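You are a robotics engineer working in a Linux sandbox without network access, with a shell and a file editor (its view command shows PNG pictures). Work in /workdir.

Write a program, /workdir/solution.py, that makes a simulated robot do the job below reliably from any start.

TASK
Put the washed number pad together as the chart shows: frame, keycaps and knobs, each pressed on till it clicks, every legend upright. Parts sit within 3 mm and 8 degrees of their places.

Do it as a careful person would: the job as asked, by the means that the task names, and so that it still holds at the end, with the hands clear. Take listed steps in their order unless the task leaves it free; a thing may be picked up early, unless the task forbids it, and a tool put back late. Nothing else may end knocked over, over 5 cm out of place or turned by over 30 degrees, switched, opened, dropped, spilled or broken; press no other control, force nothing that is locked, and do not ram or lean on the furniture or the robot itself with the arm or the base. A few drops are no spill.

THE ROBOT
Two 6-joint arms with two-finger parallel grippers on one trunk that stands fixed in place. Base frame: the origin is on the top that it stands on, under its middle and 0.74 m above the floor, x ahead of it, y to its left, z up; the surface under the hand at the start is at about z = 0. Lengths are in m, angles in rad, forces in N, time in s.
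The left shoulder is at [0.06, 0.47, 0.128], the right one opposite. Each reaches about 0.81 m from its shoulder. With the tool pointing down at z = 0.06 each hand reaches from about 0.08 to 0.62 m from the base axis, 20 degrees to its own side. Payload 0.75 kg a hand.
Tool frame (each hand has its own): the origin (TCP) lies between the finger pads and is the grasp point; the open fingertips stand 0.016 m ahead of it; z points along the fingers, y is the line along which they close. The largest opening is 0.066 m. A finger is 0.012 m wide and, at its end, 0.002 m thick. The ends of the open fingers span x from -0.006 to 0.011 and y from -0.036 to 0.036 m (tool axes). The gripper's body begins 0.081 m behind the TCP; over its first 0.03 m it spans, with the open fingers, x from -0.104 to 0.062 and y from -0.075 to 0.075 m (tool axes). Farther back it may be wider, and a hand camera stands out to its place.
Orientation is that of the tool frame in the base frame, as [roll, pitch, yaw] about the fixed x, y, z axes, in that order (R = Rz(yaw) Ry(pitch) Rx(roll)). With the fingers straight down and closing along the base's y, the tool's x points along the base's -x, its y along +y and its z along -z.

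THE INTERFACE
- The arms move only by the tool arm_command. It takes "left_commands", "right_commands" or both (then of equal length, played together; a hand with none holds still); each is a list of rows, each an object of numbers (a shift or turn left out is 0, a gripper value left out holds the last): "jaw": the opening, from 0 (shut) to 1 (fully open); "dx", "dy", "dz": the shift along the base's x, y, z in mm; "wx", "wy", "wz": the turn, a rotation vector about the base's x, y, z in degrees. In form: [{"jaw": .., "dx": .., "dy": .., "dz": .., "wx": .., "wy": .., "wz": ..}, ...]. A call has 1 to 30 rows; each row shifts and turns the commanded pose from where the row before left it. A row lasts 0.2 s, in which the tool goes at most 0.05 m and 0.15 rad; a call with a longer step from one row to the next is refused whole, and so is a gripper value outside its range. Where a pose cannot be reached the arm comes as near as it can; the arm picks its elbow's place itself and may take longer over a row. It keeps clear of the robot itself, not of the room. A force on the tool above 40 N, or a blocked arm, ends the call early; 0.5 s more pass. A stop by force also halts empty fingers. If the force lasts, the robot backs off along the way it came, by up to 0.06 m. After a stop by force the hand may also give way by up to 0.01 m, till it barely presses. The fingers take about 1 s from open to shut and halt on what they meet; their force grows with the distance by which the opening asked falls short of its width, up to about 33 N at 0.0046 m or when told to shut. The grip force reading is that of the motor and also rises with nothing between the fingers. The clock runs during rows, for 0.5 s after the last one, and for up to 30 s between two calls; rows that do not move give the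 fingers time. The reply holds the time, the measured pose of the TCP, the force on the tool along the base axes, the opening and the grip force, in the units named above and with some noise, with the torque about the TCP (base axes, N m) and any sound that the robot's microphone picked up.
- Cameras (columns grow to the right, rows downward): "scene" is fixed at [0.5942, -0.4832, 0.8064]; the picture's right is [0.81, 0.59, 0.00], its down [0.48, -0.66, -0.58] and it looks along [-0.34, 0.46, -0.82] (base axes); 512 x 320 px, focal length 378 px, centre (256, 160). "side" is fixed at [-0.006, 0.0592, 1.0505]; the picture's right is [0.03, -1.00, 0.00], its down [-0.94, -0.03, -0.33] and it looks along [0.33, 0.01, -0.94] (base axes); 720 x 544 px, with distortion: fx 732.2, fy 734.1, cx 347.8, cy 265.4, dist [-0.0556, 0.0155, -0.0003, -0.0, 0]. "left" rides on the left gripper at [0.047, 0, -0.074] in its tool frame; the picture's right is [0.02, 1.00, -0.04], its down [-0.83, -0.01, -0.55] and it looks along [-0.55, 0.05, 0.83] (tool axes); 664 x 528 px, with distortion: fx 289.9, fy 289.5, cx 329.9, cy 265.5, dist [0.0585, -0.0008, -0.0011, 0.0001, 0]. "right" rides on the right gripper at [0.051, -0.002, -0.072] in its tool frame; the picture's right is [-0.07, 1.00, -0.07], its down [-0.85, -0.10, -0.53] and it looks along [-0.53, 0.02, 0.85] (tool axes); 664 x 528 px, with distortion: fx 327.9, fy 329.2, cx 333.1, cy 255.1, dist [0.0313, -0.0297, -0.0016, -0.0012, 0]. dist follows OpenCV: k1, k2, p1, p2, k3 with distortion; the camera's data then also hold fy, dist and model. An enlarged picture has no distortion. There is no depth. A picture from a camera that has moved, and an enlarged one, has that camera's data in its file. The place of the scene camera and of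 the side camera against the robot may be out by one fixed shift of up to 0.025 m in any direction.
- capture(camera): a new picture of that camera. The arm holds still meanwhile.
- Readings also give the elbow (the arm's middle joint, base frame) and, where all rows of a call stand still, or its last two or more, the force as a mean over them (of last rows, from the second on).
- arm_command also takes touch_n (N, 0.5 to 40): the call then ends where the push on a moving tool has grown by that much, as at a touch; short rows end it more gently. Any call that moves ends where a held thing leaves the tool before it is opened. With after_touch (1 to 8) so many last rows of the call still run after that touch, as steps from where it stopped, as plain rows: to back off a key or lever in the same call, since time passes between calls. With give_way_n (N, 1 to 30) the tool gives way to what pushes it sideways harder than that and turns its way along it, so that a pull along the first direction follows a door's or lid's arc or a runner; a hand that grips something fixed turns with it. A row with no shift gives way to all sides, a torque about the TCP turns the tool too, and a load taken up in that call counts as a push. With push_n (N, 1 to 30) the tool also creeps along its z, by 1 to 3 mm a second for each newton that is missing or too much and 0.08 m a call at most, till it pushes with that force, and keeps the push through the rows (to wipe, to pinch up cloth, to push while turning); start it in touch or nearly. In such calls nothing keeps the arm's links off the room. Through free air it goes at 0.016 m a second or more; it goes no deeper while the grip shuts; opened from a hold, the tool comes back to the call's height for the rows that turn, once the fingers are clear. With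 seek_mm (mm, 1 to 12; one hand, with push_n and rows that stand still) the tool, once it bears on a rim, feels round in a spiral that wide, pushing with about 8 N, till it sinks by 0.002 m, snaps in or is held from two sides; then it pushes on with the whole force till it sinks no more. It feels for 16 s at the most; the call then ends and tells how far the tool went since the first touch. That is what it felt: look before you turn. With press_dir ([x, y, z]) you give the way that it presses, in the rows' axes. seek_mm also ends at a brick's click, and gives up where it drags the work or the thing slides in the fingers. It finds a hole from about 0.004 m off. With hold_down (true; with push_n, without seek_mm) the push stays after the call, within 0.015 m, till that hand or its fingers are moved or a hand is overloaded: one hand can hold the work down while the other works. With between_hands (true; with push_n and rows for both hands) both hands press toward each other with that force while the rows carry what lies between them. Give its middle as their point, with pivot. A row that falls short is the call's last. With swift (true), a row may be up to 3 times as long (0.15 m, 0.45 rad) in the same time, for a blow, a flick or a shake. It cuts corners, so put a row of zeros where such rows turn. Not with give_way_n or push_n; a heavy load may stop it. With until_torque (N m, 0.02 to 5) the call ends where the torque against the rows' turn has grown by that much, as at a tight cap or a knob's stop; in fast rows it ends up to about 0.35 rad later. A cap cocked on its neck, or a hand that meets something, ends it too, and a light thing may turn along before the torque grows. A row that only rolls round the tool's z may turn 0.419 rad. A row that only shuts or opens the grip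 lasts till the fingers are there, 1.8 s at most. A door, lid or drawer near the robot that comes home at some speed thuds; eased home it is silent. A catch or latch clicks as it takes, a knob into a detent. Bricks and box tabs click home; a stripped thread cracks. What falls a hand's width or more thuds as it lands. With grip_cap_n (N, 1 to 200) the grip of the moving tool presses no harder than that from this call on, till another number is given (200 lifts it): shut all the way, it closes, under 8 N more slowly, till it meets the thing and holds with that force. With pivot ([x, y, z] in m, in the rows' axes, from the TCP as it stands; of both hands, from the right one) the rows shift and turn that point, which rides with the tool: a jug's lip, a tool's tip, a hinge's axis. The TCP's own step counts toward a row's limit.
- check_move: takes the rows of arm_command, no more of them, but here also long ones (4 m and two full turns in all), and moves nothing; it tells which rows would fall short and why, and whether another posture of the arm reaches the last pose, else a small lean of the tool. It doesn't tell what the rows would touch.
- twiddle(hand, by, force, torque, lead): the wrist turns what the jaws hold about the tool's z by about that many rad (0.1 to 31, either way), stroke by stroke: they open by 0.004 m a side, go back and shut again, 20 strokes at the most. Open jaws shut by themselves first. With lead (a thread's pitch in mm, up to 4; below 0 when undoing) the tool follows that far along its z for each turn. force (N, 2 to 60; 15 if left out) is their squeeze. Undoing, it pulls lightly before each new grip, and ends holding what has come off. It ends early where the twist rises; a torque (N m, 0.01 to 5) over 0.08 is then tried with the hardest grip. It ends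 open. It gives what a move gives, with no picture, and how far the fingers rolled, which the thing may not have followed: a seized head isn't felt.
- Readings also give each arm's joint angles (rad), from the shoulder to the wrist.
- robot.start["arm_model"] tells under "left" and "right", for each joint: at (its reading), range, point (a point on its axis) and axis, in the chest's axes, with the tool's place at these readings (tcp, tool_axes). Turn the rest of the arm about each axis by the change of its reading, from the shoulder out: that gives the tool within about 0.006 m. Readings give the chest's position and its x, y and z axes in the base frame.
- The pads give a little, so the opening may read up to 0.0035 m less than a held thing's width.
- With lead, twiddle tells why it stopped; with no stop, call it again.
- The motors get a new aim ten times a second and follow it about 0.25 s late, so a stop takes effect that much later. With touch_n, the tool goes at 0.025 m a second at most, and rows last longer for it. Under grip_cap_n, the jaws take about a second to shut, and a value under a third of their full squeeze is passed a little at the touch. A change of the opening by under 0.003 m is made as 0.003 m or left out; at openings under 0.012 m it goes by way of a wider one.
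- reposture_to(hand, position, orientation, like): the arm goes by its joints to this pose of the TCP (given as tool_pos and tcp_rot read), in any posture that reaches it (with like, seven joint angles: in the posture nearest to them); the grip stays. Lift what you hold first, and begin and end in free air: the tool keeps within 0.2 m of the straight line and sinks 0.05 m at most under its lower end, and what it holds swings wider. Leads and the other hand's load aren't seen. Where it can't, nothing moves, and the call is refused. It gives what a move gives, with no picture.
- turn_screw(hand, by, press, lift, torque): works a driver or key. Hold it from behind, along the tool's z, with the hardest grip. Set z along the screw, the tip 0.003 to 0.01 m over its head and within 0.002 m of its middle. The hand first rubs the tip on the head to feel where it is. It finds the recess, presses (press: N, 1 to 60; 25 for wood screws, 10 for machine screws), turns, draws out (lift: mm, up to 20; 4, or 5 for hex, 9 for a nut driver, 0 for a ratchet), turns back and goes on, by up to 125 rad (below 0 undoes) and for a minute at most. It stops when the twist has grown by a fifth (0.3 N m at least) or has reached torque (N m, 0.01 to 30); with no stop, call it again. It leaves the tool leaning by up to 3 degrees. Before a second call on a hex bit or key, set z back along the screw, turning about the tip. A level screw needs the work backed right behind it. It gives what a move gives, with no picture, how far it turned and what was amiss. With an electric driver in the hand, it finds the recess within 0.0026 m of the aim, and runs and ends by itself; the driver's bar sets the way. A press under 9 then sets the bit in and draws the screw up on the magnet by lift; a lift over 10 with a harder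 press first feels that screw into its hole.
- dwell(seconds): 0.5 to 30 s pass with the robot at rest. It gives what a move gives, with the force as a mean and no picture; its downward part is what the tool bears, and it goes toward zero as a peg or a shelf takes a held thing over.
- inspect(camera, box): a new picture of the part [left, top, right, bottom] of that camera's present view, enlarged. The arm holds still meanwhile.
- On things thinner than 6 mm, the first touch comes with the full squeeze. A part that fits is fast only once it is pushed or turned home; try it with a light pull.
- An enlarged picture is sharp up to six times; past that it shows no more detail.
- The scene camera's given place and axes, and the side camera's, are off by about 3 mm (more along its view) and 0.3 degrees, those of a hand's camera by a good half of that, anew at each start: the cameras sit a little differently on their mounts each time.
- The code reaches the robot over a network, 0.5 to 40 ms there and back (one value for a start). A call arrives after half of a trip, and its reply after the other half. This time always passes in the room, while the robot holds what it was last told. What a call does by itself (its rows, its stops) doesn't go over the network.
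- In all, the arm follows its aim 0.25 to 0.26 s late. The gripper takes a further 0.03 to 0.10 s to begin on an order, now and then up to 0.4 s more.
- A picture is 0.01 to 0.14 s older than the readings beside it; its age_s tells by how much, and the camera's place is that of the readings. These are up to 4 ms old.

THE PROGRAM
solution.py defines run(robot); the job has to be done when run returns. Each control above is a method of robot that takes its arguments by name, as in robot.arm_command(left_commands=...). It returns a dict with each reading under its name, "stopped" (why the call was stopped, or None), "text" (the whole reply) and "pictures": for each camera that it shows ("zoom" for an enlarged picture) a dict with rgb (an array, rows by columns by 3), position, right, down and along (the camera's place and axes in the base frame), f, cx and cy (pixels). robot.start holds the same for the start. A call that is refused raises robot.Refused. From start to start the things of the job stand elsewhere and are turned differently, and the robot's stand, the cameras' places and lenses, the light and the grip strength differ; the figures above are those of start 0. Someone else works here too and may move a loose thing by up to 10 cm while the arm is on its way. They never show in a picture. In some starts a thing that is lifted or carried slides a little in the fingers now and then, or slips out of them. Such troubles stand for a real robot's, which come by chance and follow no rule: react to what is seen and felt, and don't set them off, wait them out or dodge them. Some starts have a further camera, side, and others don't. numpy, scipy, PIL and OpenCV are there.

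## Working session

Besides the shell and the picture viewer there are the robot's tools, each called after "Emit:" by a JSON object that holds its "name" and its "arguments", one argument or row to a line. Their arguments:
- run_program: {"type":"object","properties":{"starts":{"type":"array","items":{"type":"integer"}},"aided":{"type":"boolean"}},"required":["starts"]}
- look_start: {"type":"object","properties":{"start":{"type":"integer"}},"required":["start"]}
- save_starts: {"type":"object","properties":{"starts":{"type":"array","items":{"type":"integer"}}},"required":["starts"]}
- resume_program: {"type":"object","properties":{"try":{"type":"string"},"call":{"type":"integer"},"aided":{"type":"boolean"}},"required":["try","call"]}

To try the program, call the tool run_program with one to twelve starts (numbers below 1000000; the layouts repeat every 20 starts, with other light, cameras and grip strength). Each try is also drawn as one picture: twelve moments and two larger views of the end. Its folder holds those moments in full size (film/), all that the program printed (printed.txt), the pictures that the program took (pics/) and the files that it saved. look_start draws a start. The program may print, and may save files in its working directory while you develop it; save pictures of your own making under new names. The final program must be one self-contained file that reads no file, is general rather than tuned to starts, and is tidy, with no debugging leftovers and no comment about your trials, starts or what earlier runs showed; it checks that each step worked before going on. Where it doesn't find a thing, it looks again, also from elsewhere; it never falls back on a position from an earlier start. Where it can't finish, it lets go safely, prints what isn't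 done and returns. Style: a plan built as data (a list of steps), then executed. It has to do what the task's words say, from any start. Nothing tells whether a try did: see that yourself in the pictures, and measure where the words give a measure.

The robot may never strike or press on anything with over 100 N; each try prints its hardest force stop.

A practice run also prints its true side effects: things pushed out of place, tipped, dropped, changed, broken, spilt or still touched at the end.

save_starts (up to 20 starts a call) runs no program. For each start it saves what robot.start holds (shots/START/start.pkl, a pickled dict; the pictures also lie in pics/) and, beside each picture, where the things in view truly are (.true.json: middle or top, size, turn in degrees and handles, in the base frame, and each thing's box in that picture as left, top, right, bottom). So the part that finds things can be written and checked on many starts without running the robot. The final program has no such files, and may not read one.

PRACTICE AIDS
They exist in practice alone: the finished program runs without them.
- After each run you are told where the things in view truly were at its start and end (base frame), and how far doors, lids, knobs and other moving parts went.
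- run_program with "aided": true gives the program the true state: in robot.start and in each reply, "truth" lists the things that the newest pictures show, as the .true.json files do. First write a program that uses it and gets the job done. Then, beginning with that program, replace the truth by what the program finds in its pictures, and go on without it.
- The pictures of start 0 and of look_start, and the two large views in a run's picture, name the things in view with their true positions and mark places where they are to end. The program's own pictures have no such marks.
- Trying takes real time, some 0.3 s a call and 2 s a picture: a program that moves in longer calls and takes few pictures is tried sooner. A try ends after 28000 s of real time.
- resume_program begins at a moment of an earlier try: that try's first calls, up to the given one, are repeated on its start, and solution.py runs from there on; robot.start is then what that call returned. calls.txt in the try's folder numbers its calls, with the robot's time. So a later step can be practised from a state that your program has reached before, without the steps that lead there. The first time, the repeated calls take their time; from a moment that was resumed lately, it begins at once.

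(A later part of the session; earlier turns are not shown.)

```bash
cd /workdir && cut -c1-200 src/d_aparts.py && cat src/d_arm.py
```

```text
# ---------------------------------------------------------------- the parts

# The parts' measures are those of a pad with this key pitch; `unit` is what one of them is in metres.
PITCH = 19.05
# Column and row of each key, in an order in which no cap has to go between two others.
KEYS = {"Num": (0, 0), "/": (1, 0), "x": (2, 0),
        "7": (0, 1), "8": (1, 1), "9": (2, 1),
        "4": (0, 2), "5": (1, 2), "6": (2, 2),
        "1": (0, 3), "2": (1, 3), "3": (2, 3),
        "0": (0.5, 4), "Del": (2, 4),
        "-": (3, 0), "+": (3, 1.5), "Enter": (3, 3.5)}
LIGHT_INK = ("Num", "/", "x", "-", "+", "Enter")
SHAFTS = {"left knob": (-21.8, 65.6), "right knob": (21.8, 65.6)}
PINS = [(x, y) for x in (-43.85, 43.85) for y in (-52.55, 75.5)]
PLATE_HEIGHT = 21.3

# The outlines of the upright legends: loops of x, y bytes, 19.8 to the unit, in base 85.
LEGENDS = {
    "Num": ";T_-h<Lv6^^X38W1?Law4;%s;0r~y%_3-fX?fUH- 9~~d)E9oo=E)X*mI1@b!J?Kj4Obb*MSrS|fUFl!vYUpYYWE)l<N)<#LJsvb2Efy#"
           "p mo1eYmgu18qUod;!06EE&@IO<#45x6rz`",
    "/": "9AyS&0%GB|<Fop*{<a=q",
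    "x": "A3YpA03qQ$)HBsB@DkJW-sa=x{sJB5Deo%u4-hIYDlz",
    "-": "!#2Yp#vV2vI3YMTHaN#P",
    "7": "I$_0N#Yo3S8%6#X?e^i(;Isj>1k(=m8xcE2",
    "8": "^aKk85dawX7~B=q3(fM)>(b`h<n8A8?Ee ^h^j$6GIj_6)OxM0UY%m>L}?y>_z {bSx;)K|(%$34m?)EeUu(+SD`!|}u8#njTm=ePm27Pu|"
         "LIn_JuGXg0K8xSfQG$=PaGE6I09$o",
    "9": "%AL%NH;y)+%%1 `AG{!6FnF#7atQA3=RMa_6zP1=osWA=soa7 0%GZ3)m6wv!!O7V(*ND~>+}2b4EY!X8UYpJ5ZDLN|IYBx<lo5J%*@!n;<"
         ")p)4z?x5Gut`*IV3MfB~%+*",
    "+": "`9SwQ_8-+9)C|`N^a%F^_vQ!V3+M|54hSp>E*L5u3?B+U",
    "4": "3_lI>3-H_U+Vu 2x7kSz1hIm3fB$P4z((@Ew(MxFxNxaMC?NFFYqk$EMW",
    "5": "&SJ*}<plN)2M!em8}Sy~3DEM;=-A=o!{Nf+$I;cm=C}a09lJ5gJKa6`I1DKt87BZK=^*Jv?Mg99GfXmICu0",
    "6": "%bv}RH;y=+HlWR* `wImN4+j_j8uc3G7TFHb1kL%+@zm$&>i_Tt {$t}>(@MuD#sA9Q*2w9(2DKcyEyXz4JMuULGY%>kA0H7S0V47p=M&`>"
         "=rQg-_C)|m3`ZI{GCVauE>I*|5@7",
    "1": "6=L>b%tg&E@I&=O_R;dq%+1Qm%d|YSKej&18_gHb",
    "2": "+gr;^#XZF{<1y(z@I?ek5<nF$3mfA0%G|=s!nQcJIMD0T^4}c;F&Z{4Ha#&+B3ln(^<w",
    "3": "_+#Z?)mF(y#W><K?L_xT2}ck?6*Lnj2_5bk?E>%s1^*HH8SNO|5Yzn6>($}s#O1=^$j;cl?6wBA8n`FEF~>O5JLop~Dg_k|B^56oH7YhZGf"
         "5{`5n%",
    "Enter": "E)OshHx)Y(Jqj)f Z5(GDVHjK+QyNt5U+-WHV-jr? GaV@zA`>6~C+|7yL-0rUK>0NDF8D0}NC8R)Ll^ @*CzH-51y!&l%C}+wR;8;}"
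             "hr;?F{Yj@a_5T`40 3nvC0{~G@l1P})B3+xr^8u1bO5fB&?8W<5B5G4 l_{0(#O=lM!}q24q57c&qz1nR!3n<*q!6JMq8+6l!5_pT!z"
             "c",
    "0": "{7MH%5J43)7#tY<6W|Qf0?+i&>)GV{<Q?cY@J0 `C{K&&q~E8#Q(|O*2U<!0JIvrEY3FUI2bcKCsGq%",
    "Del": "5Dym_BN{6eE(t6K5(W 7$pcF{}cQL{_q3k4BZ;pDcLsQJ?k*-C*>RD66_HAKKwomHybY^CM5 t}Mwa(k0m%+W*z`%j>`Btm>;O nmd@=#"
           "M;u`-Q(!*?gQ=?<|^7W%sB Q$SHYQQTnKW87msU_b",
}


class Part:
    """A part to be pressed on. Its origin is in its underside; `pose` is where it was last seen.

    Heights over the pad's plate: it rests loosely at `rests` and is fast at `home`; `approach` lists pairs of heights,
    at which it is looked at and lined up on its way down. In the fingers it takes a force of `push`.
    """

    turns, lean_rise = [0.0], 4 * MM

    def __init__(self, name, unit, centre, height, rests, home, approach, push, travel=0.0, leeway=1.5):
        self.name, self.unit, self.push = name, unit, push
        self.pose, self.seated, self.fast, self.failures = None, False, False, 0
        self.centre, self.approach = np.array(centre) * unit, np.array(approach) * unit
        self.height, self.rests, self.home, self.travel, self.leeway = np.array([height, rests, home, travel, leeway]) * unit

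    def place(self):
        """Its origin on the pad, once it is seated."""
        return np.r_[self.centre, self.home if self.fast else self.rests]

    def seat(self, pad, z):
        return pad @ shift(*self.centre, z)

    def corners(self):
        return np.vstack(self.solids)

    def radius(self):
        return norm(self.corners()[:, :2]).max()

    def distance(self, T, points):
        """How far these points are from its footprint at T."""
        return from_box(act(inv(T), points), self.corners())

    def presses(self):
        """Yields where the fingertips can press on it, the tool's yaw, its opening, and a cost."""
        for yaw in np.arange(0, 360, 30) * DEG:
            yield self.height * UP, yaw, 0.0, 0.0

    def measure(self, view, T, radius, turn, tilt_doubt):
        """Its pose in a view, within that distance and so many degrees of T, or None."""
        yaws = np.linspace(-turn, turn, 1 + 2 * int(turn / 4)) * DEG
        T, share = locate(view, self.shape, T, yaws, radius, 0.04, tilt_doubt)
        return T if share > 0.5 else None


class Cap(Part):
    def __init__(self, key, unit):
        column, row = KEYS[key]
        super().__init__(key, unit, ((column - 1.5) * PITCH, (2 - row) * PITCH), 12, 7.7, 6.7, [(13.5, 9)], 29, 4)
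        x, y = self.stretch = [PITCH * (place % 1) for place in KEYS[key]]
        low, top = (oblong(-a - x, a + x, -a - y, a + y, z) * unit for a, z in ((9.04, 0), (7.08, 12)))
        self.solids = [np.vstack([low, top])]
        self.outline, self.legend = Shape().wall(low, top).block(low, top), Shape()
        loops = [np.frombuffer(base64.b85decode(text), np.int8).reshape(-1, 2) for text in LEGENDS[key].split()]
        for loop in loops:
            self.legend.loop(np.c_[loop / 19.8, np.full(len(loop), 12.45)] * unit)
        self.shape = Shape().wall(low, top).join(self.legend, 0)
        ink = cv2.fillPoly(np.zeros((264, 264), np.float32), [loop * [1, -1] + 132 for loop in loops], 1)
        ink = cv2.GaussianBlur(cv2.resize(ink, (44, 44), interpolation=cv2.INTER_AREA), (0, 0), 0.9)
        self.ink = self.pattern(ink) * (1 if key in LIGHT_INK else -1)

    @staticmethod
    def pattern(image):
        image = image - cv2.GaussianBlur(image, (0, 0), 8)
        return (image - image.mean()) / (image.std() + 1e-6)

    def likeness(self, view, T):
        """How well the top of a cap at T shows this legend, from -1 to 1."""
        face = view.flat(T @ shift(z=12.45 * self.unit), 132 / 19.8 * self.unit, 44)[..., 1]
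        return np.mean(self.pattern(face) * self.ink)

    def read(self, view, T):
        """The likeness and the pose of the best way round for this legend."""
        quarters = (0, 2) if any(self.stretch) else (0, 1, 2, 3)
        poses = [T @ pose(rz(k * np.pi / 2)) for k in quarters]
        return max(((self.likeness(view, P), P) for P in poses), key=lambda item: item[0])

    def measure(self, view, T, radius, turn, tilt_doubt):
        """The legend tells the line of sight; the edges then tell how far along it the cap is."""
        yaws, poses = np.linspace(-turn, turn, 1 + 2 * int(turn / 5)) * DEG, []
        for shape in (self.outline, self.shape, self.legend):
            _, rough = self.read(view, locate(view, shape, T, yaws, radius, 0.04, tilt_doubt)[0])
            rough = at_height(view, fit([view], self.legend, rough, doubts(0.001), (6, 3))[0], T[2, 3], self.height)
            poses += [fit([view], self.shape, farther(view, rough, factor, self.height), doubts(tilt_doubt), (4, 3))[0]
                      for factor in np.linspace(0.94, 1.06, 7)]
        seen = max(poses, key=lambda P: view.agreement(self.shape, P))
        return seen if view.agreement(self.shape, seen) > 0.4 and self.likeness(view, seen) > 0.7 else None

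    def grips(self):
        """Yields the fingertips' place, the tool's yaw, the width there, and a cost."""
        for k in range(4):
            yield 6.9 * self.unit * UP, k * np.pi / 2, (15.9 + 2 * self.stretch[1 - k % 2]) * self.unit, 0.0


class Knob(Part):
    turns = np.arange(0, 360, 30) * DEG

    def __init__(self, name, unit):
        super().__init__(name, unit, SHAFTS[name], 15, 10.9, 8.2, [(21, 18.5)], 4, leeway=3)
        low, top = ring(8.9, 0, n=32) * unit, ring(8.9, 14.1, n=32) * unit
        self.solids = [np.vstack([low, top])]
        self.outline = self.shape = Shape().wall(low, top, True).block(low[::8], top[::8]).block(low[4::8], top[4::8])
        self.rim = Shape().loop(top)

    def likeness(self, view, T):
        """How well a plain light disc shows at T, from -1 to 1."""
        face = np.log(view.flat(T @ shift(z=14.1 * self.unit), 12 * self.unit, 48)[..., 0] + 6)
        inside = norm(np.dstack(np.indices(face.shape)) - 23.5) < 17.8
        return np.corrcoef(face.ravel(), inside.ravel())[0, 1]

    def measure(self, view, T, radius, turn, tilt_doubt):
        """Its wall mirrors the room; where that doesn't show, it is found by its top and taken to be as high as T."""
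        seen, share = locate(view, self.shape, T, [0], radius, 0.04, 0.001)
        if share < 0.62:
            seen = at_height(view, locate(view, self.rim, T, [0], radius, 0, 0.001)[0], T[2, 3], self.height)
        return pose(T[:3, :3], seen[:3, 3]) if share + 2 * self.likeness(view, seen) > 1.45 else None

    def grips(self):
        for yaw in self.turns:
            yield 6 * self.unit * UP, yaw, 17.8 * self.unit, 0.0


class Frame(Part):
    lean_rise = 7 * MM

    def __init__(self, unit):
        super().__init__("frame", unit, (0, 0), 7.6, 2.1, 0.45, [(21, 19), (8.5, 5.5)], 2, leeway=3.5)
        outer = [oblong(-48.55, 48.55, -57.4, 81.4, z) * unit for z in (0, 7.6)]
        window = [oblong(-39.6, 39.6, -49.05, 49.05, z) * unit for z in (0, 7.6)]
        self.outer, self.window = outer[1], window[1]
        self.outline = self.shape = Shape().wall(*outer).wall(*(loop[::-1] for loop in window))
        for k in range(4):
            self.shape.block(*(np.array([a[k - 1], a[k], b[k], b[k - 1]]) for a, b in zip(outer, window)))
        self.solids = self.shape.blocks.reshape(4, 8, 3)
        for centre in SHAFTS.values():
            self.shape.loop(ring(4.12, 7.6, centre) * unit)
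        for centre in PINS:
            self.shape.loop(ring(2.02, 7.6, centre, 8) * unit)

    def corners(self):
        return np.vstack([np.linspace(self.outer[k - 1], self.outer[k], 6) for k in range(4)]) - self.height * UP

    def distance(self, T, points):
        return np.maximum(super().distance(T, points), -from_box(act(inv(T), points), self.window))

    def presses(self):
        """Pressed at one side it only tips, so the open fingers bridge a corner of its window."""
        for side in (-1, 1):
            for angle in np.array([30, 45, 60]) * DEG:
                x, y = np.array([42.5, 52.5]) * self.unit - (WIDE / 2 + MM) * np.array([np.sin(angle), np.cos(angle)])
                for flip in (0, np.pi):
                    yield np.array([side * x, y, self.height]), side * angle + flip, WIDE, abs(angle - 45 * DEG)

    def grips(self):
        for side in (-1, 1):
            for facing in (-1, 1):
                for y in (-28, -3, 25):
                    yield (np.array([side * 44.08, y, 1.6]) * self.unit, -facing * np.pi / 2, 8.95 * self.unit,
                           abs(y - 11 - 14 * facing) / 40)
            yield np.array([0, -53.2, 1.6]) * self.unit, (1 + side) * np.pi / 2, 8.35 * self.unit, 1.5
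            yield np.array([0, 65.2, 1.6]) * self.unit, (1 + side) * np.pi / 2, 32.35 * self.unit, 1.5


def pad_shape(unit, seated=()):
    """The pad's edges with these parts on it. Its origin is the middle of the keys, on the plate."""
    shape, names = Shape(), [part.name for part in seated]
    for part in seated:
        shape.join(part.outline, part.place())
    if "frame" not in names:
        shape.loop(oblong(-38.9, 38.9, -48.4, 48.4, 0) * unit).loop(oblong(-48.6, 48.6, -57.2, 80.8, -1.1) * unit)
    for key, (column, row) in KEYS.items():
        if key not in names:
            shape.loop((oblong(-3.25, 3.25, -2.8, 2.8, 6) + [(column - 1.5) * PITCH, (2 - row) * PITCH, 0]) * unit)
    for name, centre in SHAFTS.items():
        if "frame" in names and name not in names:
            shape.loop(ring(1.3, 16.6, centre, 6) * unit)
    return shape


# ---------------------------------------------------------------- an arm

class Trouble(Exception):
    """A step didn't go as it should."""


class Arm:
    """An arm with its gripper and camera. Its poses are true ones: `offsets` corrects the joints' readings.

    Friction and weight let each joint trail its aim, the more the farther the arm reaches; the aims make up for that.
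    """

    SAG = np.array([[0, 0.28, -0.42, 0, -0.2, 0], [0, -3.46, 0, 0, 0.4, 0]]) * DEG
    SLACK = np.array([[0.3, 0.7, 1.2, 0.3, 0.6, 0.35], [0, 3.1, -0.75, 0, -0.3, 0]]) * DEG
    MOST_DRIFT = np.array([0.35, 0.6, 0.9, 1, 0.8, 0.8]) * DEG
    STIFFNESS = 260.0

    def __init__(self, robot, name):
        self.robot, self.name, self.reading = robot, name, robot.start
        model, joints = robot.start["arm_model"][name], [0, 1, 3, 4, 5, 6]
        shoulder, elbow, wrist = np.array(model["point"])[[1, 3, 5]]
        self.shoulder = shoulder + robot.start["chest position"]
        self.links = norm(np.diff([shoulder, elbow, wrist, model["tcp"]], axis=0))
        bend = np.arccos(unit(elbow - shoulder)[2]) - model["at"][1]
        self.limits = np.array(model["range"])[joints] + np.array([[0, bend, -bend, 0, 0, 0]]).T
        self.optics = robot.start["pictures"][name]
        axes = Rotation.from_matrix(np.transpose([self.optics[axis] for axis in ("right", "down", "along")]))
        self.lens = inv(self.read_pose()) @ pose(axes.as_matrix(), self.optics["position"])
        self.offsets, self.table_tint = np.zeros(6), np.zeros(2)
        self.aim, self.pinned, self.drift, self.snaps = self.read_pose(), False, np.zeros(6), 0

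    def ask(self, control, **arguments):
        reply = getattr(self.robot, control)(**arguments)
        self.snaps += any("snap" in line or "click" in line for line in reply["text"].split("\n") if "heard" in line)
        return reply

    def pin_aim(self):
        """Makes the robot's own aim equal to ours, at the start and after a stop: rows only tell it differences."""
        self.reading = self.ask(
            "reposture_to", hand=self.name, position=self.aim[:3, 3].tolist(), like=self.read("joint angles").tolist(),
            orientation=Rotation.from_matrix(self.aim[:3, :3]).as_euler("xyz").tolist())
        self.pinned, self.drift = True, np.zeros(6)

    def read(self, what):
        return np.array(self.reading[f"{self.name}_{what}"])

    def read_pose(self):
        return pose(Rotation.from_euler("xyz", self.read("tcp_rot")).as_matrix(), self.read("tool_pos"))

    def joints(self):
        return self.ik(self.read_pose()) + self.offsets

    def tool(self):
        return self.fk(self.joints())

    def gap(self):
        return float(self.read("finger_gap"))

    def elbow_and_wrist(self, q):
        pitches = np.array([q[1], q[1] + q[2]])
        links = np.c_[np.sin(pitches), [0, 0], np.cos(pitches)] * self.links[:2, None]
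        return self.shoulder + np.cumsum(links, 0) @ rz(q[0]).T

    def fk(self, q):
        R = rz(q[0]) @ rot([0, q[1] + q[2], 0]) @ rz(q[3]) @ rot([0, q[4], 0]) @ rz(q[5])
        return pose(R, self.elbow_and_wrist(q)[1] + self.links[2] * R[:, 2])

    def ik(self, T):
        upper, fore, hand = self.links
        wrist = T[:3, 3] - hand * T[:3, 2] - self.shoulder
        heading = np.arctan2(wrist[1], wrist[0])
        elbow = np.arccos(np.clip((wrist @ wrist - upper ** 2 - fore ** 2) / (2 * upper * fore), -1, 1))
        lift = np.arctan2(norm(wrist[:2]), wrist[2]) - np.arctan2(fore * np.sin(elbow), upper + fore * np.cos(elbow))
        M = (rz(heading) @ rot([0, lift + elbow, 0])).T @ T[:3, :3]
        return np.array([heading, lift, elbow, np.arctan2(M[1, 2], M[0, 2]), np.arccos(np.clip(M[2, 2], -1, 1)),
                         np.arctan2(M[2, 1], -M[2, 0])])

    def reaches(self, q, reserve=1.0):
        inside = np.all(q > self.limits[:, 0] + 0.15 * reserve) and np.all(q < self.limits[:, 1] - 0.15 * reserve)
        return inside and q[2] > 0.36 * reserve and q[4] > 0.3 * reserve

    def rows(self, aims, split=True):
        """The rows that lead through these aims, and the aim that they end at."""
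        rows, at = [], self.aim
        for aim in aims:
            step = np.r_[(aim - at)[:3, 3] / MM, rotvec(aim[:3, :3] @ at[:3, :3].T) / DEG]
            count = split * int(max(norm(step[:3]) / 48, norm(step[3:]) / 8.4)) + 1
            step = np.round(step / count, 1)
            rows += [dict(zip(("dx", "dy", "dz", "wx", "wy", "wz"), step.tolist())) for _ in range(count)]
            at = pose(rot(step[3:] * DEG * count) @ at[:3, :3], at[:3, 3] + step[:3] * MM * count)
        return rows, at

    def accepts(self, path):
        """Asks the robot whether it can go through these joint angles."""
        picks = np.unique(np.round(np.linspace(0, len(path) - 1, 28)).astype(int))
        rows, _ = self.rows([self.fk(path[i] - self.offsets) for i in picks], split=False)
        return "short" not in self.ask("check_move", **{self.name + "_commands": rows})["text"]

    def send(self, aims, gap=None, **options):
        rows, self.aim = self.rows(aims)
        if gap is not None:
            rows[0]["jaw"] = float(np.clip(gap / WIDE, 0, 1))
        for first in range(0, len(rows), 30):
            self.reading = self.ask("arm_command", **{self.name + "_commands": rows[first:first + 30]}, **options)
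            if self.reading["stopped"] or "out of reach" in self.reading["text"]:
                self.aim, self.pinned = self.read_pose(), False
                raise Trouble(f"the {self.name} arm stopped: {self.reading['stopped'] or 'out of reach'}")

    def lag(self):
        return self.ik(self.aim) + self.offsets - self.joints()

    def slack(self, q):
        """The least and the most by which each joint trails its aim at rest."""
        reach = np.array([1, norm((self.elbow_and_wrist(q)[1] - self.shoulder)[:2])])
        return reach @ self.SAG + self.drift + np.outer([-0.5, 0.5], reach @ self.SLACK)

    def drive(self, aims, gap=None):
        """Sends aims through free air, and learns from the joints that moved where their slack ends."""
        before, last = self.joints(), [self.ik(aim) for aim in [self.aim] + aims][-5:]
        self.send(aims, gap)
        moved, lag, (low, high) = self.joints() - before, self.lag(), self.slack(self.joints())
        rose = np.where(len(aims) > 4, 2 * lag > low + high, moved > 0)
        sure = (abs(moved) > 0.08 * DEG) & ((last[-1] > last[0]) == rose)
        self.drift += lag - np.where(sure, np.where(rose, high, low), np.clip(lag, low, high))
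        self.drift = np.clip(self.drift, -self.MOST_DRIFT, self.MOST_DRIFT)

    def aims_for(self, path):
        """The aims that lead through these joint angles, first taking up the slack of each joint that has to move."""
        at, lead, aims = self.joints(), self.lag(), []
        for q in path:
            moves, (low, high) = abs(q - at) > 0.05 * DEG, self.slack(q)
            lead = np.where(moves, np.where(q > at, high, low), np.clip(lead, low, high))
            aims += [] if aims else [at + lead]
            at = np.where(moves, q, at)
            aims.append(at + lead)
        return [self.fk(q - self.offsets) for q in aims]

    def follow(self, path, gap=None):
        self.drive(self.aims_for(path), gap)

    def straight(self, T):
        start = self.tool()
        way, turn = (T - start)[:3, 3], rotvec(T[:3, :3] @ start[:3, :3].T)
        count = int(max(norm(way) / (12 * MM), norm(turn) / (5 * DEG))) + 3
        shares = np.sin(np.arange(1, count + 1) / count * np.pi / 2)
        return [self.ik(pose(rot(turn * u) @ start[:3, :3], start[:3, 3] + way * u)) for u in shares]

    def line(self, T, gap=None):
        self.follow(self.straight(T), gap)

    def withdraw(self, T, gap=None):
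        """Goes from T straight up and then back into free air."""
        self.line(above(T))
        self.line(hover(T), gap)
        if not self.pinned:
            self.line(shift(z=0.02) @ hover(T))
            self.pin_aim()

    def jacobian(self, q, point):
        return np.array([act(self.fk(q + d), point) - act(self.fk(q), point) for d in np.eye(6) * 1e-5]).T / 1e-5

    def nudge(self, way, point=TIP, height_weight=0.3):
        """Shifts a point of the tool by a few millimetres. It doesn't turn the aim, as small turns come out roughly."""
        q, lag = self.joints(), self.lag()
        axes, (low, high) = rz(q[0]), self.slack(q)
        per_metre = np.array([self.ik(shift(*axis * 1e-4) @ self.aim) - self.ik(self.aim) for axis in axes.T]) / 1e-4
        J = self.jacobian(q, point)
        grid = np.stack(np.meshgrid(*[np.linspace(-1, 1, n) for n in (33, 21, 33)]), -1).reshape(-1, 3)
        best = np.linalg.lstsq(per_metre.T[:3], ((low + high) / 2 - lag)[:3], rcond=None)[0] + way @ axes
        for span in ([8, 6, 20], [1, 0.6, 2]):
            steps = best + grid * span * MM
            lags, cost = lag + steps @ per_metre, 1e-4 * norm(steps) ** 2
            for doubt in np.outer([-0.04, 0.04], high - low):
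                moves = lags - np.clip(lags, low - doubt, high + doubt)
                cost += norm((moves @ J.T - way) * [1, 1, height_weight]) ** 2
            best = steps[cost.argmin()]
        self.drive([shift(*axes @ best * u) @ self.aim for u in (0.5, 0.8, 0.95, 1)])

    def miss(self, T, point=TIP):
        """The way from where that point of the tool is to where it would be at T."""
        return act(T, point) - act(self.tool(), point)

    def settle(self, T, sideways=0.5 * MM, height=1 * MM, point=TIP, tries=8):
        for _ in range(tries):
            way = self.miss(T, point)
            if norm(way[:2]) < sideways and abs(way[2]) < height:
                break
            self.nudge(way, point, sideways / height)
            sideways, height = sideways * 1.1, height * 1.1

    def bear(self, T, force):
        """Pushes straight down with that force, at T or lower."""
        q, start = self.ik(shift(z=min(0, -self.miss(T)[2])) @ T), self.ik(self.aim)
        sinks = np.clip((self.ik(shift(z=-MM) @ self.fk(q)) - q) / (0.02 * DEG), -1, 1)
        low, high = self.slack(q)
        goal = q - self.offsets + low + (high - low) * (1 + sinks) / 2 - self.jacobian(q, TIP)[2] * force / self.STIFFNESS
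        self.send([self.fk(start + (goal - start) * u) for u in (0.35, 0.7, 1, 1)])

    def press(self, T, most, leeway=np.inf):
        """Goes down to T and pushes ever harder, up to that force or till something snaps; then eases off.

        It gives up where a fair push leaves it more than `leeway` over T.
        """
        snaps = self.snaps
        try:
            self.send(self.aims_for(self.straight(T)))
            for force in np.arange(most % 5, most + 1, 5):
                if self.snaps > snaps or (force > 12 and self.miss(T)[2] < -leeway):
                    break
                self.bear(T, force)
            q = self.joints()
            self.send([self.fk(q - self.offsets + self.slack(q).mean(0))])
        except Trouble:
            pass

    def open_to(self, gap, **options):
        self.send([self.aim] * 3, gap, **options)

    def picture(self, corner, share, gap):
        """An enlarged part of the camera's view, given in shares of the whole, with fingers at that gap masked."""
        size = np.array(self.optics["rgb"].shape[1::-1])
        box = [int(v) for v in (*(size * corner), *(size * np.add(corner, share)))]
        view = View(self.ask("inspect", camera=self.name, box=box)["pictures"]["zoom"], self.tool() @ self.lens)
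        view.arm, view.joints = self, self.joints() - self.offsets
        for hull in () if gap is None else finger_hulls(gap):
            view.hide(act(self.tool(), hull))
        return view

    def look(self, points, squeeze=0.0):
        """A picture enlarged round these points. `squeeze` is how far the pads give; None leaves the fingers in."""
        size = np.array(self.optics["rgb"].shape[1::-1])
        X = act(inv(self.tool() @ self.lens), points)
        px = X[:, :2] / np.maximum(X[:, 2:], 0.01) * self.optics["f"] + [self.optics["cx"], self.optics["cy"]]
        px = np.clip(px / size, 0, [1, 0.6])
        share = np.clip(np.ptp(px, axis=0).max(), 1 / 6, 1)
        corner = np.clip((px.max(0) + px.min(0) - share) / 2, 0, 1 - share)
        return self.picture(corner, share, None if squeeze is None else self.gap() + squeeze)

    def look_round(self):
        """Three pictures side by side, of all that shows in front of the fingers."""
        return [self.picture((left, 0), 0.37, self.gap()) for left in (0, 0.315, 0.63)]

    def find_fingertips(self):
        """Corrects the camera's place on the hand by where it sees the open fingertips."""
        tool, shape = self.tool(), fingertips(self.gap())
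        tips = [act(tool, [4 * MM, side * self.gap() / 2, 16 * MM]) for side in (-1, 1)]
        views = [self.look([tip + 4 * MM * UP], None) for tip in tips]
        rays = [unit(view.rays(view.project(tip) + hunt(view, shape, [tool], 5 * MM, 0.15 * MM)[0][1]))
                for view, tip in zip(views, tips)]
        across = [np.eye(3) - np.outer(ray, ray) for ray in rays]
        way = np.linalg.solve(sum(across), sum(A @ (views[0].pose[:3, 3] - tip) for A, tip in zip(across, tips)))
        seen, share = fit(views, shape, shift(*way) @ tool, np.array([0.01] * 3 + [0.002] * 3), (10, 5, 3, 2))
        way = act(inv(tool) @ seen, TIP) - TIP
        if share < 0.5 or norm(way) > 10 * MM:
            return False
        self.lens = shift(*-way) @ self.lens
        return True
```

```bash
cd /workdir && cat src/e_room.py src/f_survey.py src/g_bench.py
```

```text
# ---------------------------------------------------------------- keeping clear

class Room:
    """What stands in the arms' way: the chart, the walls, the camera pole, the arms' own bases, and the pad."""

    POLE = np.array([0.02, 0.0])
    CHART_SLOPE = 60 * DEG
    WAYS = ring(1, n=72)[np.r_[0:4, 50:72]]

    def __init__(self):
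        self.table = 0.0
        self.chart, self.chart_width = None, 0.0
        self.bounds = np.ones(len(self.WAYS))
        self.pad = None

    def from_chart(self, points):
        if self.chart is None:
            return np.ones(points.shape[:-1])
        x, y, z = np.moveaxis(act(inv(self.chart), points), -1, 0)
        sides = np.array([z * np.cos(self.CHART_SLOPE) - x * np.sin(self.CHART_SLOPE),
                          abs(y) - self.chart_width / 2, z - 0.63 * self.chart_width])
        return sides.max(0)

    def from_walls(self, points):
        """Walls may stand beyond the table, ahead and to the right; a sill may jut out over its far edge."""
        return (self.bounds - 0.05 * self.WAYS[:, 0] - points @ self.WAYS.T).min(-1)

    def from_robot(self, arm, points):
        def from_post(middle, radius, height):
            return np.maximum(norm(points[..., :2] - middle) - radius, points[..., 2] - height)

        leaning = self.POLE - np.maximum(points[..., 2:] - 0.1, 0) * [0.2, 0]
        return np.min([from_post(self.POLE, 0.045, 0.11), from_post(leaning, 0.03, 1),
                       from_post(arm.shoulder[:2], 0.075, 0.17)], 0)

    def from_pad(self, points):
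        if self.pad is None:
            return np.ones(points.shape[:-1])
        return (abs(act(inv(self.pad), points) - [0, 0.012, -0.03]) - [0.05, 0.07, 0.05]).max(-1)

    def clearances(self, arm, q, load=()):
        """How far hand, forearm and load (points in the tool frame) are from furniture, the robot and the pad."""
        points = act(arm.fk(q), np.vstack([HAND, *load]))
        forearm = np.linspace(*arm.elbow_and_wrist(q), 6)
        furniture = min(self.from_chart(points).min(), self.from_chart(forearm).min() - 0.04, self.from_walls(points).min())
        return np.array([furniture, self.from_robot(arm, points).min(), self.from_pad(points).min()])

    def routes(self, arm, start, goal, load=()):
        """Yields free paths between two postures: round the shoulder, with ever larger detours."""
        def polar(q):
            x, y, z = act(arm.fk(q), TIP) - arm.shoulder
            return np.array([q[0] + wrap(np.arctan2(y, x) - q[0]), np.hypot(x, y), z])

        def along(u, detour):
            heading, radius, z = a + (b - a) * u + np.r_[0, detour] * np.sin(np.pi * min(2 * u, 2 - 2 * u, 0.5))
            R = arm.fk(start + (goal - start) * u)[:3, :3]
            return pose(R, arm.shoulder + rz(heading) @ [radius, 0, z]) @ shift(*-TIP)

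        a, b = polar(start), polar(goal)
        ends = np.minimum(self.clearances(arm, start, load), self.clearances(arm, goal, load))
        wanted = np.minimum(ends - 2 * MM, [0.03, 0.025, 0.008])
        detours = [(out, up) for out in (0, -0.03, -0.07, -0.12, -0.2, 0.04, 0.1) for up in (0, 0.02, 0.05, 0.1, 0.2)]
        for detour in sorted(detours, key=lambda d: abs(d[0]) + 2 * d[1]):
            shares = np.linspace(0, 1, 33)
            poses = [along(u, detour) for u in shares]
            postures = [arm.ik(T) for T in poses[1:-1]]
            if all(arm.reaches(q, 0.5) and np.all(self.clearances(arm, q, load) > wanted) for q in postures):
                rows = np.cumsum([0] + [max(norm((B - A)[:3, 3]) / 0.036, norm(rotvec(B[:3, :3] @ A[:3, :3].T)) / 0.13)
                                        for A, B in zip(poses, poses[1:])])
                count = int(rows[-1]) + 1
                stops = np.r_[np.arange(1, count), count - np.array([0.4, 0.1, 0])] * rows[-1] / count
                yield [arm.ik(along(u, detour)) for u in np.interp(stops, rows, shares)]

    def route(self, arm, T, load=(), then=()):
        """The first free path to T that the robot itself accepts, also with the poses that are to follow."""
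        for _, path in zip(range(4), self.routes(arm, arm.joints(), arm.ik(T), load)):
            if arm.accepts(path + [arm.ik(after) for after in then]):
                return path
        return None


# ---------------------------------------------------------------- finding things from above

def tint(rgb):
    """How red and how blue each pixel is against its green."""
    logs = np.log(rgb + 6)
    return logs[..., ::2] - logs[..., 1:2]


def disc(radius):
    return cv2.getStructuringElement(cv2.MORPH_ELLIPSE, (2 * int(radius) + 1,) * 2)


class Mosaic:
    """Views laid together on a level plane. `red` and `blue` are tints against the table's."""

    GRAIN = 2 * MM

    def __init__(self, views, z):
        x, y = np.meshgrid(np.arange(-0.1, 0.72, self.GRAIN), np.arange(-0.62, 0.62, self.GRAIN), indexing="ij")
        self.points = np.dstack([x, y, np.full_like(x, z)])
        layers, steepest = np.zeros((*x.shape, 3), np.float32), np.zeros(x.shape)
        for view in views:
            px = view.project(self.points)
            steep = sample(view.clear, px, cv2.BORDER_CONSTANT) / norm(view.pose[:3, 3] - self.points)
            better = steep > steepest
            rgb = cv2.blur(view.rgb, (3, 3))
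            layers[better] = sample(np.dstack([tint(rgb) - view.arm.table_tint, cv2.dilate(view.rgb[..., 0], disc(2))]), px)[better]
            steepest[better] = steep[better]
        self.red, self.blue, self.glow = np.moveaxis(layers, -1, 0)
        self.bare = (steepest > 0) & (self.red + self.blue < 0.17) & (self.red < 0.3)
        self.covered = (steepest > 0) & ~self.bare

    def peak(self, score):
        at = np.unravel_index(score.argmax(), score.shape)
        return score[at], self.points[at]

    def switches(self):
        """How plainly a field of small red spots on a dark ground shows, and its middle."""
        spots = (self.red > 0.7) & (cv2.morphologyEx(self.glow, cv2.MORPH_TOPHAT, disc(3)) > 0.3 * self.glow)
        return self.peak(cv2.GaussianBlur(spots.astype(np.float32), (0, 0), 0.03 / self.GRAIN))

    def chart(self):
        """The pose of the middle of the chart's lower edge, and its width, or None."""
        row, column = np.indices(self.bare.shape, np.float32)
        before_print = np.roll(cv2.blur((self.red > 0.7).astype(np.float32), (60, 50)), -25, 0) > 0.02
        before_print = (0.6 + 0.4 * before_print) * (self.points[..., 0] > 0.25)
        best = (0.2, None)
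        for slope in np.tan(np.arange(-30, 30.1, 0.5) * DEG):
            skewed = np.dstack([column, row - slope * self.points[..., 1] / self.GRAIN])
            bare, covered = (sample(mask.astype(np.float32), skewed, cv2.BORDER_CONSTANT) for mask in (self.bare, self.covered))
            edge = np.mean([np.roll(bare, n, 0) * np.roll(covered, -n, 0) for n in (1, 2, 4, 7, 10, 13)], 0)
            score, middle = self.peak(cv2.blur(edge, (200, 1), borderType=cv2.BORDER_CONSTANT) * before_print)
            if score > best[0]:
                best = (score, slope, middle, np.roll(covered, -5, 0)[self.points[:, 0, 0] == middle[0]])
        if best[1] is None:
            return None
        _, slope, middle, behind = best
        _, labels = cv2.connectedComponents(cv2.morphologyEx((behind > 0.5).astype(np.uint8), cv2.MORPH_CLOSE, np.ones((1, 5))))
        y = self.points[0, :, 1]
        ends = y[np.isin(labels[0], labels[0, abs(y - middle[1]) < 0.18]) & (labels[0] > 0)][[0, -1]]
        ends = np.clip(ends, middle[1] + np.array([-0.26, 0.2]), middle[1] + np.array([-0.2, 0.26]))
        centre = [middle[0] - slope * ends.mean(), ends.mean(), middle[2]]
        return pose(rz(np.arctan(slope)), centre), np.ptp(ends) * np.hypot(1, slope)

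    def table_bounds(self):
        """How far the bare table is seen to reach along each of Room.WAYS."""
        bare = cv2.morphologyEx(self.bare.astype(np.uint8), cv2.MORPH_OPEN, disc(6))[::3, ::3] > 0
        return (self.points[::3, ::3][bare] @ Room.WAYS.T).max(0)

    def frame(self, frame, allowed):
        """The rough pose of the blue frame, or None."""
        blue = ((self.blue - np.maximum(self.red, 0) > 0.3) & allowed).astype(np.float32)
        found = []
        for yaw in np.arange(0, 360, 6) * DEG:
            stencil = np.zeros((121, 121), np.float32)
            for loop, value in ((frame.outer * 1.15, -0.4), (frame.outer, 1), (frame.window, -0.4)):
                cv2.fillConvexPoly(stencil, np.round((loop @ rz(yaw).T)[:, 1::-1] / self.GRAIN + 60).astype(np.int32), value)
            score, middle = self.peak(cv2.filter2D(blue, -1, stencil / (stencil > 0).sum(), borderType=cv2.BORDER_CONSTANT))
            found.append((score, pose(rz(yaw), middle)))
        score, T = max(found, key=lambda item: item[0])
        return T if score > 0.35 else None

    def blobs(self, allowed):
        """Places where a small part may lie: small things on the table, and small bright ones on anything else."""
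        bright = self.glow > 1.7 * cv2.morphologyEx(self.glow, cv2.MORPH_OPEN, disc(7)) + 5
        places = []
        for mask, least in ((cv2.morphologyEx(self.covered.astype(np.uint8), cv2.MORPH_OPEN, disc(1)), 30),
                            (cv2.dilate((bright & self.covered).astype(np.uint8), disc(1)), 8)):
            _, _, stats, centres = cv2.connectedComponentsWithStats(mask * allowed)
            for area, (column, row) in zip(stats[:, 4], centres):
                if least < area < 400:
                    place = self.points[0, 0] + np.array([row, column, 0]) * self.GRAIN
                    if all(norm(place - other) > 14 * MM for other in places):
                        places.append(place)
        return places


def identify(view, place, parts):
    """Which of these caps and knobs stands upright near that place: (how surely, part, pose), or None."""
    found, outlines = [], {}
    for part in parts:
        if isinstance(part, Cap):
            kind = tuple(part.stretch)
            if kind not in outlines:
                yaws = np.arange(0, 180 if any(kind) else 90, 6) * DEG
                outlines[kind] = locate(view, part.outline, shift(*place), yaws, 8 * MM)[0]
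            likeness, T = part.read(view, outlines[kind])
            found.append((likeness, part, T))
        else:
            T, share = locate(view, part.rim, shift(*place), [0], 8 * MM)
            found.append((min(share, part.likeness(view, T)) - 0.15, part, T))
    sureness, part, T = max(found, key=lambda item: item[0])
    return (sureness, part, at_height(view, T, place[2], part.height)) if sureness > 0.6 else None


# ---------------------------------------------------------------- the bench: where things are

class Bench:
    """Both arms, the room, and what is known of the pad and the loose parts."""

    LOOKOUTS = [(0.25, 0), (0.36, 0), (0.36, -17), (0.36, -32), (0.14, 0), (0.03, 0)]

    def __init__(self, robot):
        self.arms = [Arm(robot, "left"), Arm(robot, "right")]
        self.room, self.unit, self.parts = Room(), 0.97 * MM, {}
        self.parked = set()

    def move(self, arm, T, gap=None, load=()):
        path = self.room.route(arm, T, load)
        if path is None:
            raise Trouble(f"the {arm.name} arm has no free way")
        arm.follow(path, gap)

    def park(self, arm):
        if arm not in self.parked:
            self.move(arm, hold([0.28, arm.shoulder[1] * 0.92, 0.22], 0), WIDE)
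            self.parked.add(arm)

    def use(self, arm):
        self.park(self.arms[arm is self.arms[0]])
        self.parked.discard(arm)

    def lookout(self, arm, x, lean, aside=0.24):
        return hold([x, np.sign(arm.shoulder[1]) * aside, 0.27], 0, lean * DEG)

    def wake(self):
        for arm in self.arms:
            arm.line(self.lookout(arm, *self.LOOKOUTS[0]), WIDE)
            arm.pin_aim()
            for aside in (0.15, 0.3, 0.2):
                if arm.find_fingertips():
                    break
                arm.line(self.lookout(arm, 0.3, 0, aside))

    def overview(self, aside=0.24):
        """Pictures of the whole table, by both arms."""
        views = []
        for arm in self.arms:
            self.use(arm)
            own = []
            for x, lean in self.LOOKOUTS:
                self.move(arm, self.lookout(arm, x, lean, aside), WIDE)
                own += arm.look_round()
            arm.table_tint = np.median(np.vstack([tint(v.rgb[::8, ::8][v.clear[::8, ::8] > 0]) for v in own]), 0)
            views += own
        return views

    def peer(self, arm, point, distance, yaw=None, margin=0.02):
        """Brings the camera to that distance from a point, as nearly over it as the arm can. Tells whether it could."""
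        self.use(arm)
        heading = np.arctan2(*(point - arm.shoulder)[1::-1])
        yaw = -arm.joints()[5] if yaw is None else yaw
        options = [(tilt + 0.3 * abs(turn), way, tilt * DEG, turn * DEG) for tilt in (0, 12, 24, 36, 48, 60)
                   for way in heading + np.arange(8 if tilt else 1) * np.pi / 4 for turn in (0, 25, -25, 60, -60, 120, -120, 180)]
        for _, way, tilt, turn in sorted(options):
            R = rz(way) @ rot([0, -tilt, 0]) @ rz(heading + yaw + turn - way) @ rot([0, np.pi, 0])
            T = pose(R, point) @ shift(*-arm.lens[:3, 3]) @ shift(0.14 * distance, 0, -distance)
            q = arm.ik(T)
            if arm.reaches(q) and self.room.clearances(arm, q)[:2].min() > margin:
                path = self.room.route(arm, T)
                if path:
                    arm.follow(path)
                    return True
        return False

    def spot_pad(self, views):
        """Finds the bare pad from above, to a centimetre or two."""
        spots = {arm: Mosaic([v for v in views if v.arm is arm], 0.025).switches() for arm in self.arms}
        middle = max(spots.values(), key=lambda spot: spot[0])[1] - 0.007 * UP
        for arm in sorted(self.arms, key=lambda arm: norm(arm.shoulder - middle)):
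            if self.peer(arm, middle, 0.33, 0, 0.04):
                view = arm.look(middle + ring(0.12))
                pad, share = locate(view, pad_shape(self.unit), shift(*middle), np.arange(0, 360, 5) * DEG, 0.06, 0.05)
                if share > 0.6:
                    return level(pad)
        return None

    def calibrate(self):
        """Looks at the pad from many sides, and solves for the joints' offsets and the pad's pose and size."""
        sights, pad = [], self.room.pad
        for number, arm in enumerate(self.arms):
            guess, doubt = pad, 0.04
            for distance, yaw in ((0.26, 0), (0.2, -80), (0.17, -150), (0.15, 0), (0.17, 75), (0.2, 150)):
                if self.peer(arm, pad[:3, 3], distance, yaw * DEG, 0.04):
                    view = arm.look(act(guess, ring(0.075 + doubt, 0, (0, 0.012))))
                    seen, share = locate(view, pad_shape(self.unit), guess, np.arange(-16, 17, 4) * DEG, doubt, 0.04, 0.06)
                    if share > 0.7:
                        sights.append((number, view.joints, inv(view.pose) @ seen))
                        guess, doubt = seen, 0.025
        if len(sights) < 4:
            raise Trouble("the pad doesn't show clearly")

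        def misses(x):
            truth = pad @ pose(rz(x[15]), x[12:15])
            found = [x[:12] / np.tile([0.004, 0.005, 0.005, 0.02, 0.02, 0.1], 2)]
            for number, joints, seen in sights:
                arm = self.arms[number]
                camera = arm.fk(joints + x[6 * number:6 * number + 6]) @ arm.lens
                off = inv(truth) @ camera @ pose(seen[:3, :3], seen[:3, 3] * (1 + x[16]))
                found += [off[:3, 3] / (0.4 * MM), rotvec(off[:3, :3]) / 0.003]
            return np.concatenate(found)

        x = least_squares(misses, np.zeros(17), loss="soft_l1", x_scale="jac").x
        self.arms[0].offsets, self.arms[1].offsets = x[:6], x[6:12]
        self.unit *= 1 + x[16]
        self.room.pad = pad @ pose(rz(x[15]), x[12:15])
        self.room.table = self.room.pad[2, 3] - PLATE_HEIGHT * self.unit

    def map_room(self, views):
        mosaic = Mosaic(views, self.room.table)
        self.room.bounds, chart = mosaic.table_bounds(), mosaic.chart()
        if chart:
            self.room.chart, self.room.chart_width = chart

    def survey(self):
        self.wake()
        for aside in (0.24, 0.15, 0.3):
            views = self.overview(aside)
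            self.map_room(views)
            self.room.pad = self.spot_pad(views)
            if self.room.pad is not None:
                break
        else:
            raise Trouble("the pad isn't to be seen")
        self.calibrate()
        for view in views:
            view.pose = view.arm.fk(view.joints + view.arm.offsets) @ view.arm.lens
        self.map_room(views)
        parts = [Frame(self.unit), *(Cap(key, self.unit) for key in KEYS), *(Knob(name, self.unit) for name in SHAFTS)]
        self.parts = {part.name: part for part in parts}
        self.take_stock(views)

    def seated(self, but=None):
        return [part for part in self.parts.values() if part.seated and part is not but]

    def loose(self):
        return [part for part in self.parts.values() if not part.seated]

    def take_stock(self, views):
        """Notes where the loose parts stand, from pictures of the whole table."""
        room, frame = self.room, self.parts["frame"]
        mosaic = Mosaic(views, room.table + 8 * MM)
        allowed = (room.from_chart(mosaic.points) > 0) & (room.from_pad(mosaic.points) > 0)
        for part in self.loose():
            part.pose = None
        T = None if frame.seated else mosaic.frame(frame, allowed)
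        if T is not None:
            frame.pose = shift(z=-8 * MM) @ T
            allowed &= frame.distance(T, mosaic.points) > 2 * MM
        allowed &= (room.from_walls(mosaic.points) > -0.02) & (mosaic.points[..., 0] > -0.04)
        for arm in self.arms:
            allowed &= room.from_robot(arm, mosaic.points) > 0
        sorts, sightings = list(self.parts.values())[1:-1], []
        for place in mosaic.blobs(allowed):
            showing = [view for view in views if view.shows(place + ring(15 * MM)).all()]
            for view in sorted(showing, key=lambda view: norm(view.pose[:3, 3] - place))[:2]:
                sighting = identify(view, place - 8 * MM * UP, sorts)
                sightings += [sighting] if sighting else []
                if sighting and sighting[0] > 0.9:
                    break
        for _, part, T in sorted(sightings, key=lambda item: -item[0]):
            alike = [self.parts[name] for name in SHAFTS] if part.name in SHAFTS else [part]
            missing = [part for part in alike if part.pose is None]
            if missing and self.room_round(T[None, :3, 3], None) > 0:
                missing[0].pose = level(T)

    def room_round(self, points, but):
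        """How far these points are from all parts but one, seen from above."""
        return min([part.distance(part.pose, points).min() for part in self.parts.values()
                    if part is not but and part.pose is not None], default=1.0)

    def search(self, part):
        for aside in (0.24, 0.15):
            self.take_stock(self.overview(aside))
            if part.pose is not None:
                return
        raise Trouble(f"{part.name} isn't to be seen")

    def note_pad(self, pad):
        self.room.pad = pad
        for part in self.seated():
            part.pose = pad @ shift(*part.place())

    def see_pad(self, arm, part=None, radius=8 * MM, turn=4):
        """Measures the pad from where the arm is; `part` may hide some of it. Tells whether it was there."""
        view = arm.look(act(self.room.pad, ring(0.085 + radius, 0.01, (0, 0.012))))
        for solid in part.solids if part else ():
            view.hide(act(part.pose, solid + unit(solid - solid.mean(0)) * 1.5 * MM))
        pad, share = locate(view, pad_shape(self.unit, self.seated(part)), level(self.room.pad),
                            np.arange(-turn, turn + 1, 4) * DEG, radius, 0.04 * (turn < 30))
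        if share > 0.6:
            self.note_pad(pad)
        return share > 0.6

    def search_pad(self, arm):
        for yaw in (0, 90, -60):
            if self.peer(arm, self.room.pad[:3, 3], 0.34, yaw * DEG) and self.see_pad(arm, None, 0.12, 180):
                return
        raise Trouble("the pad isn't to be seen")
```

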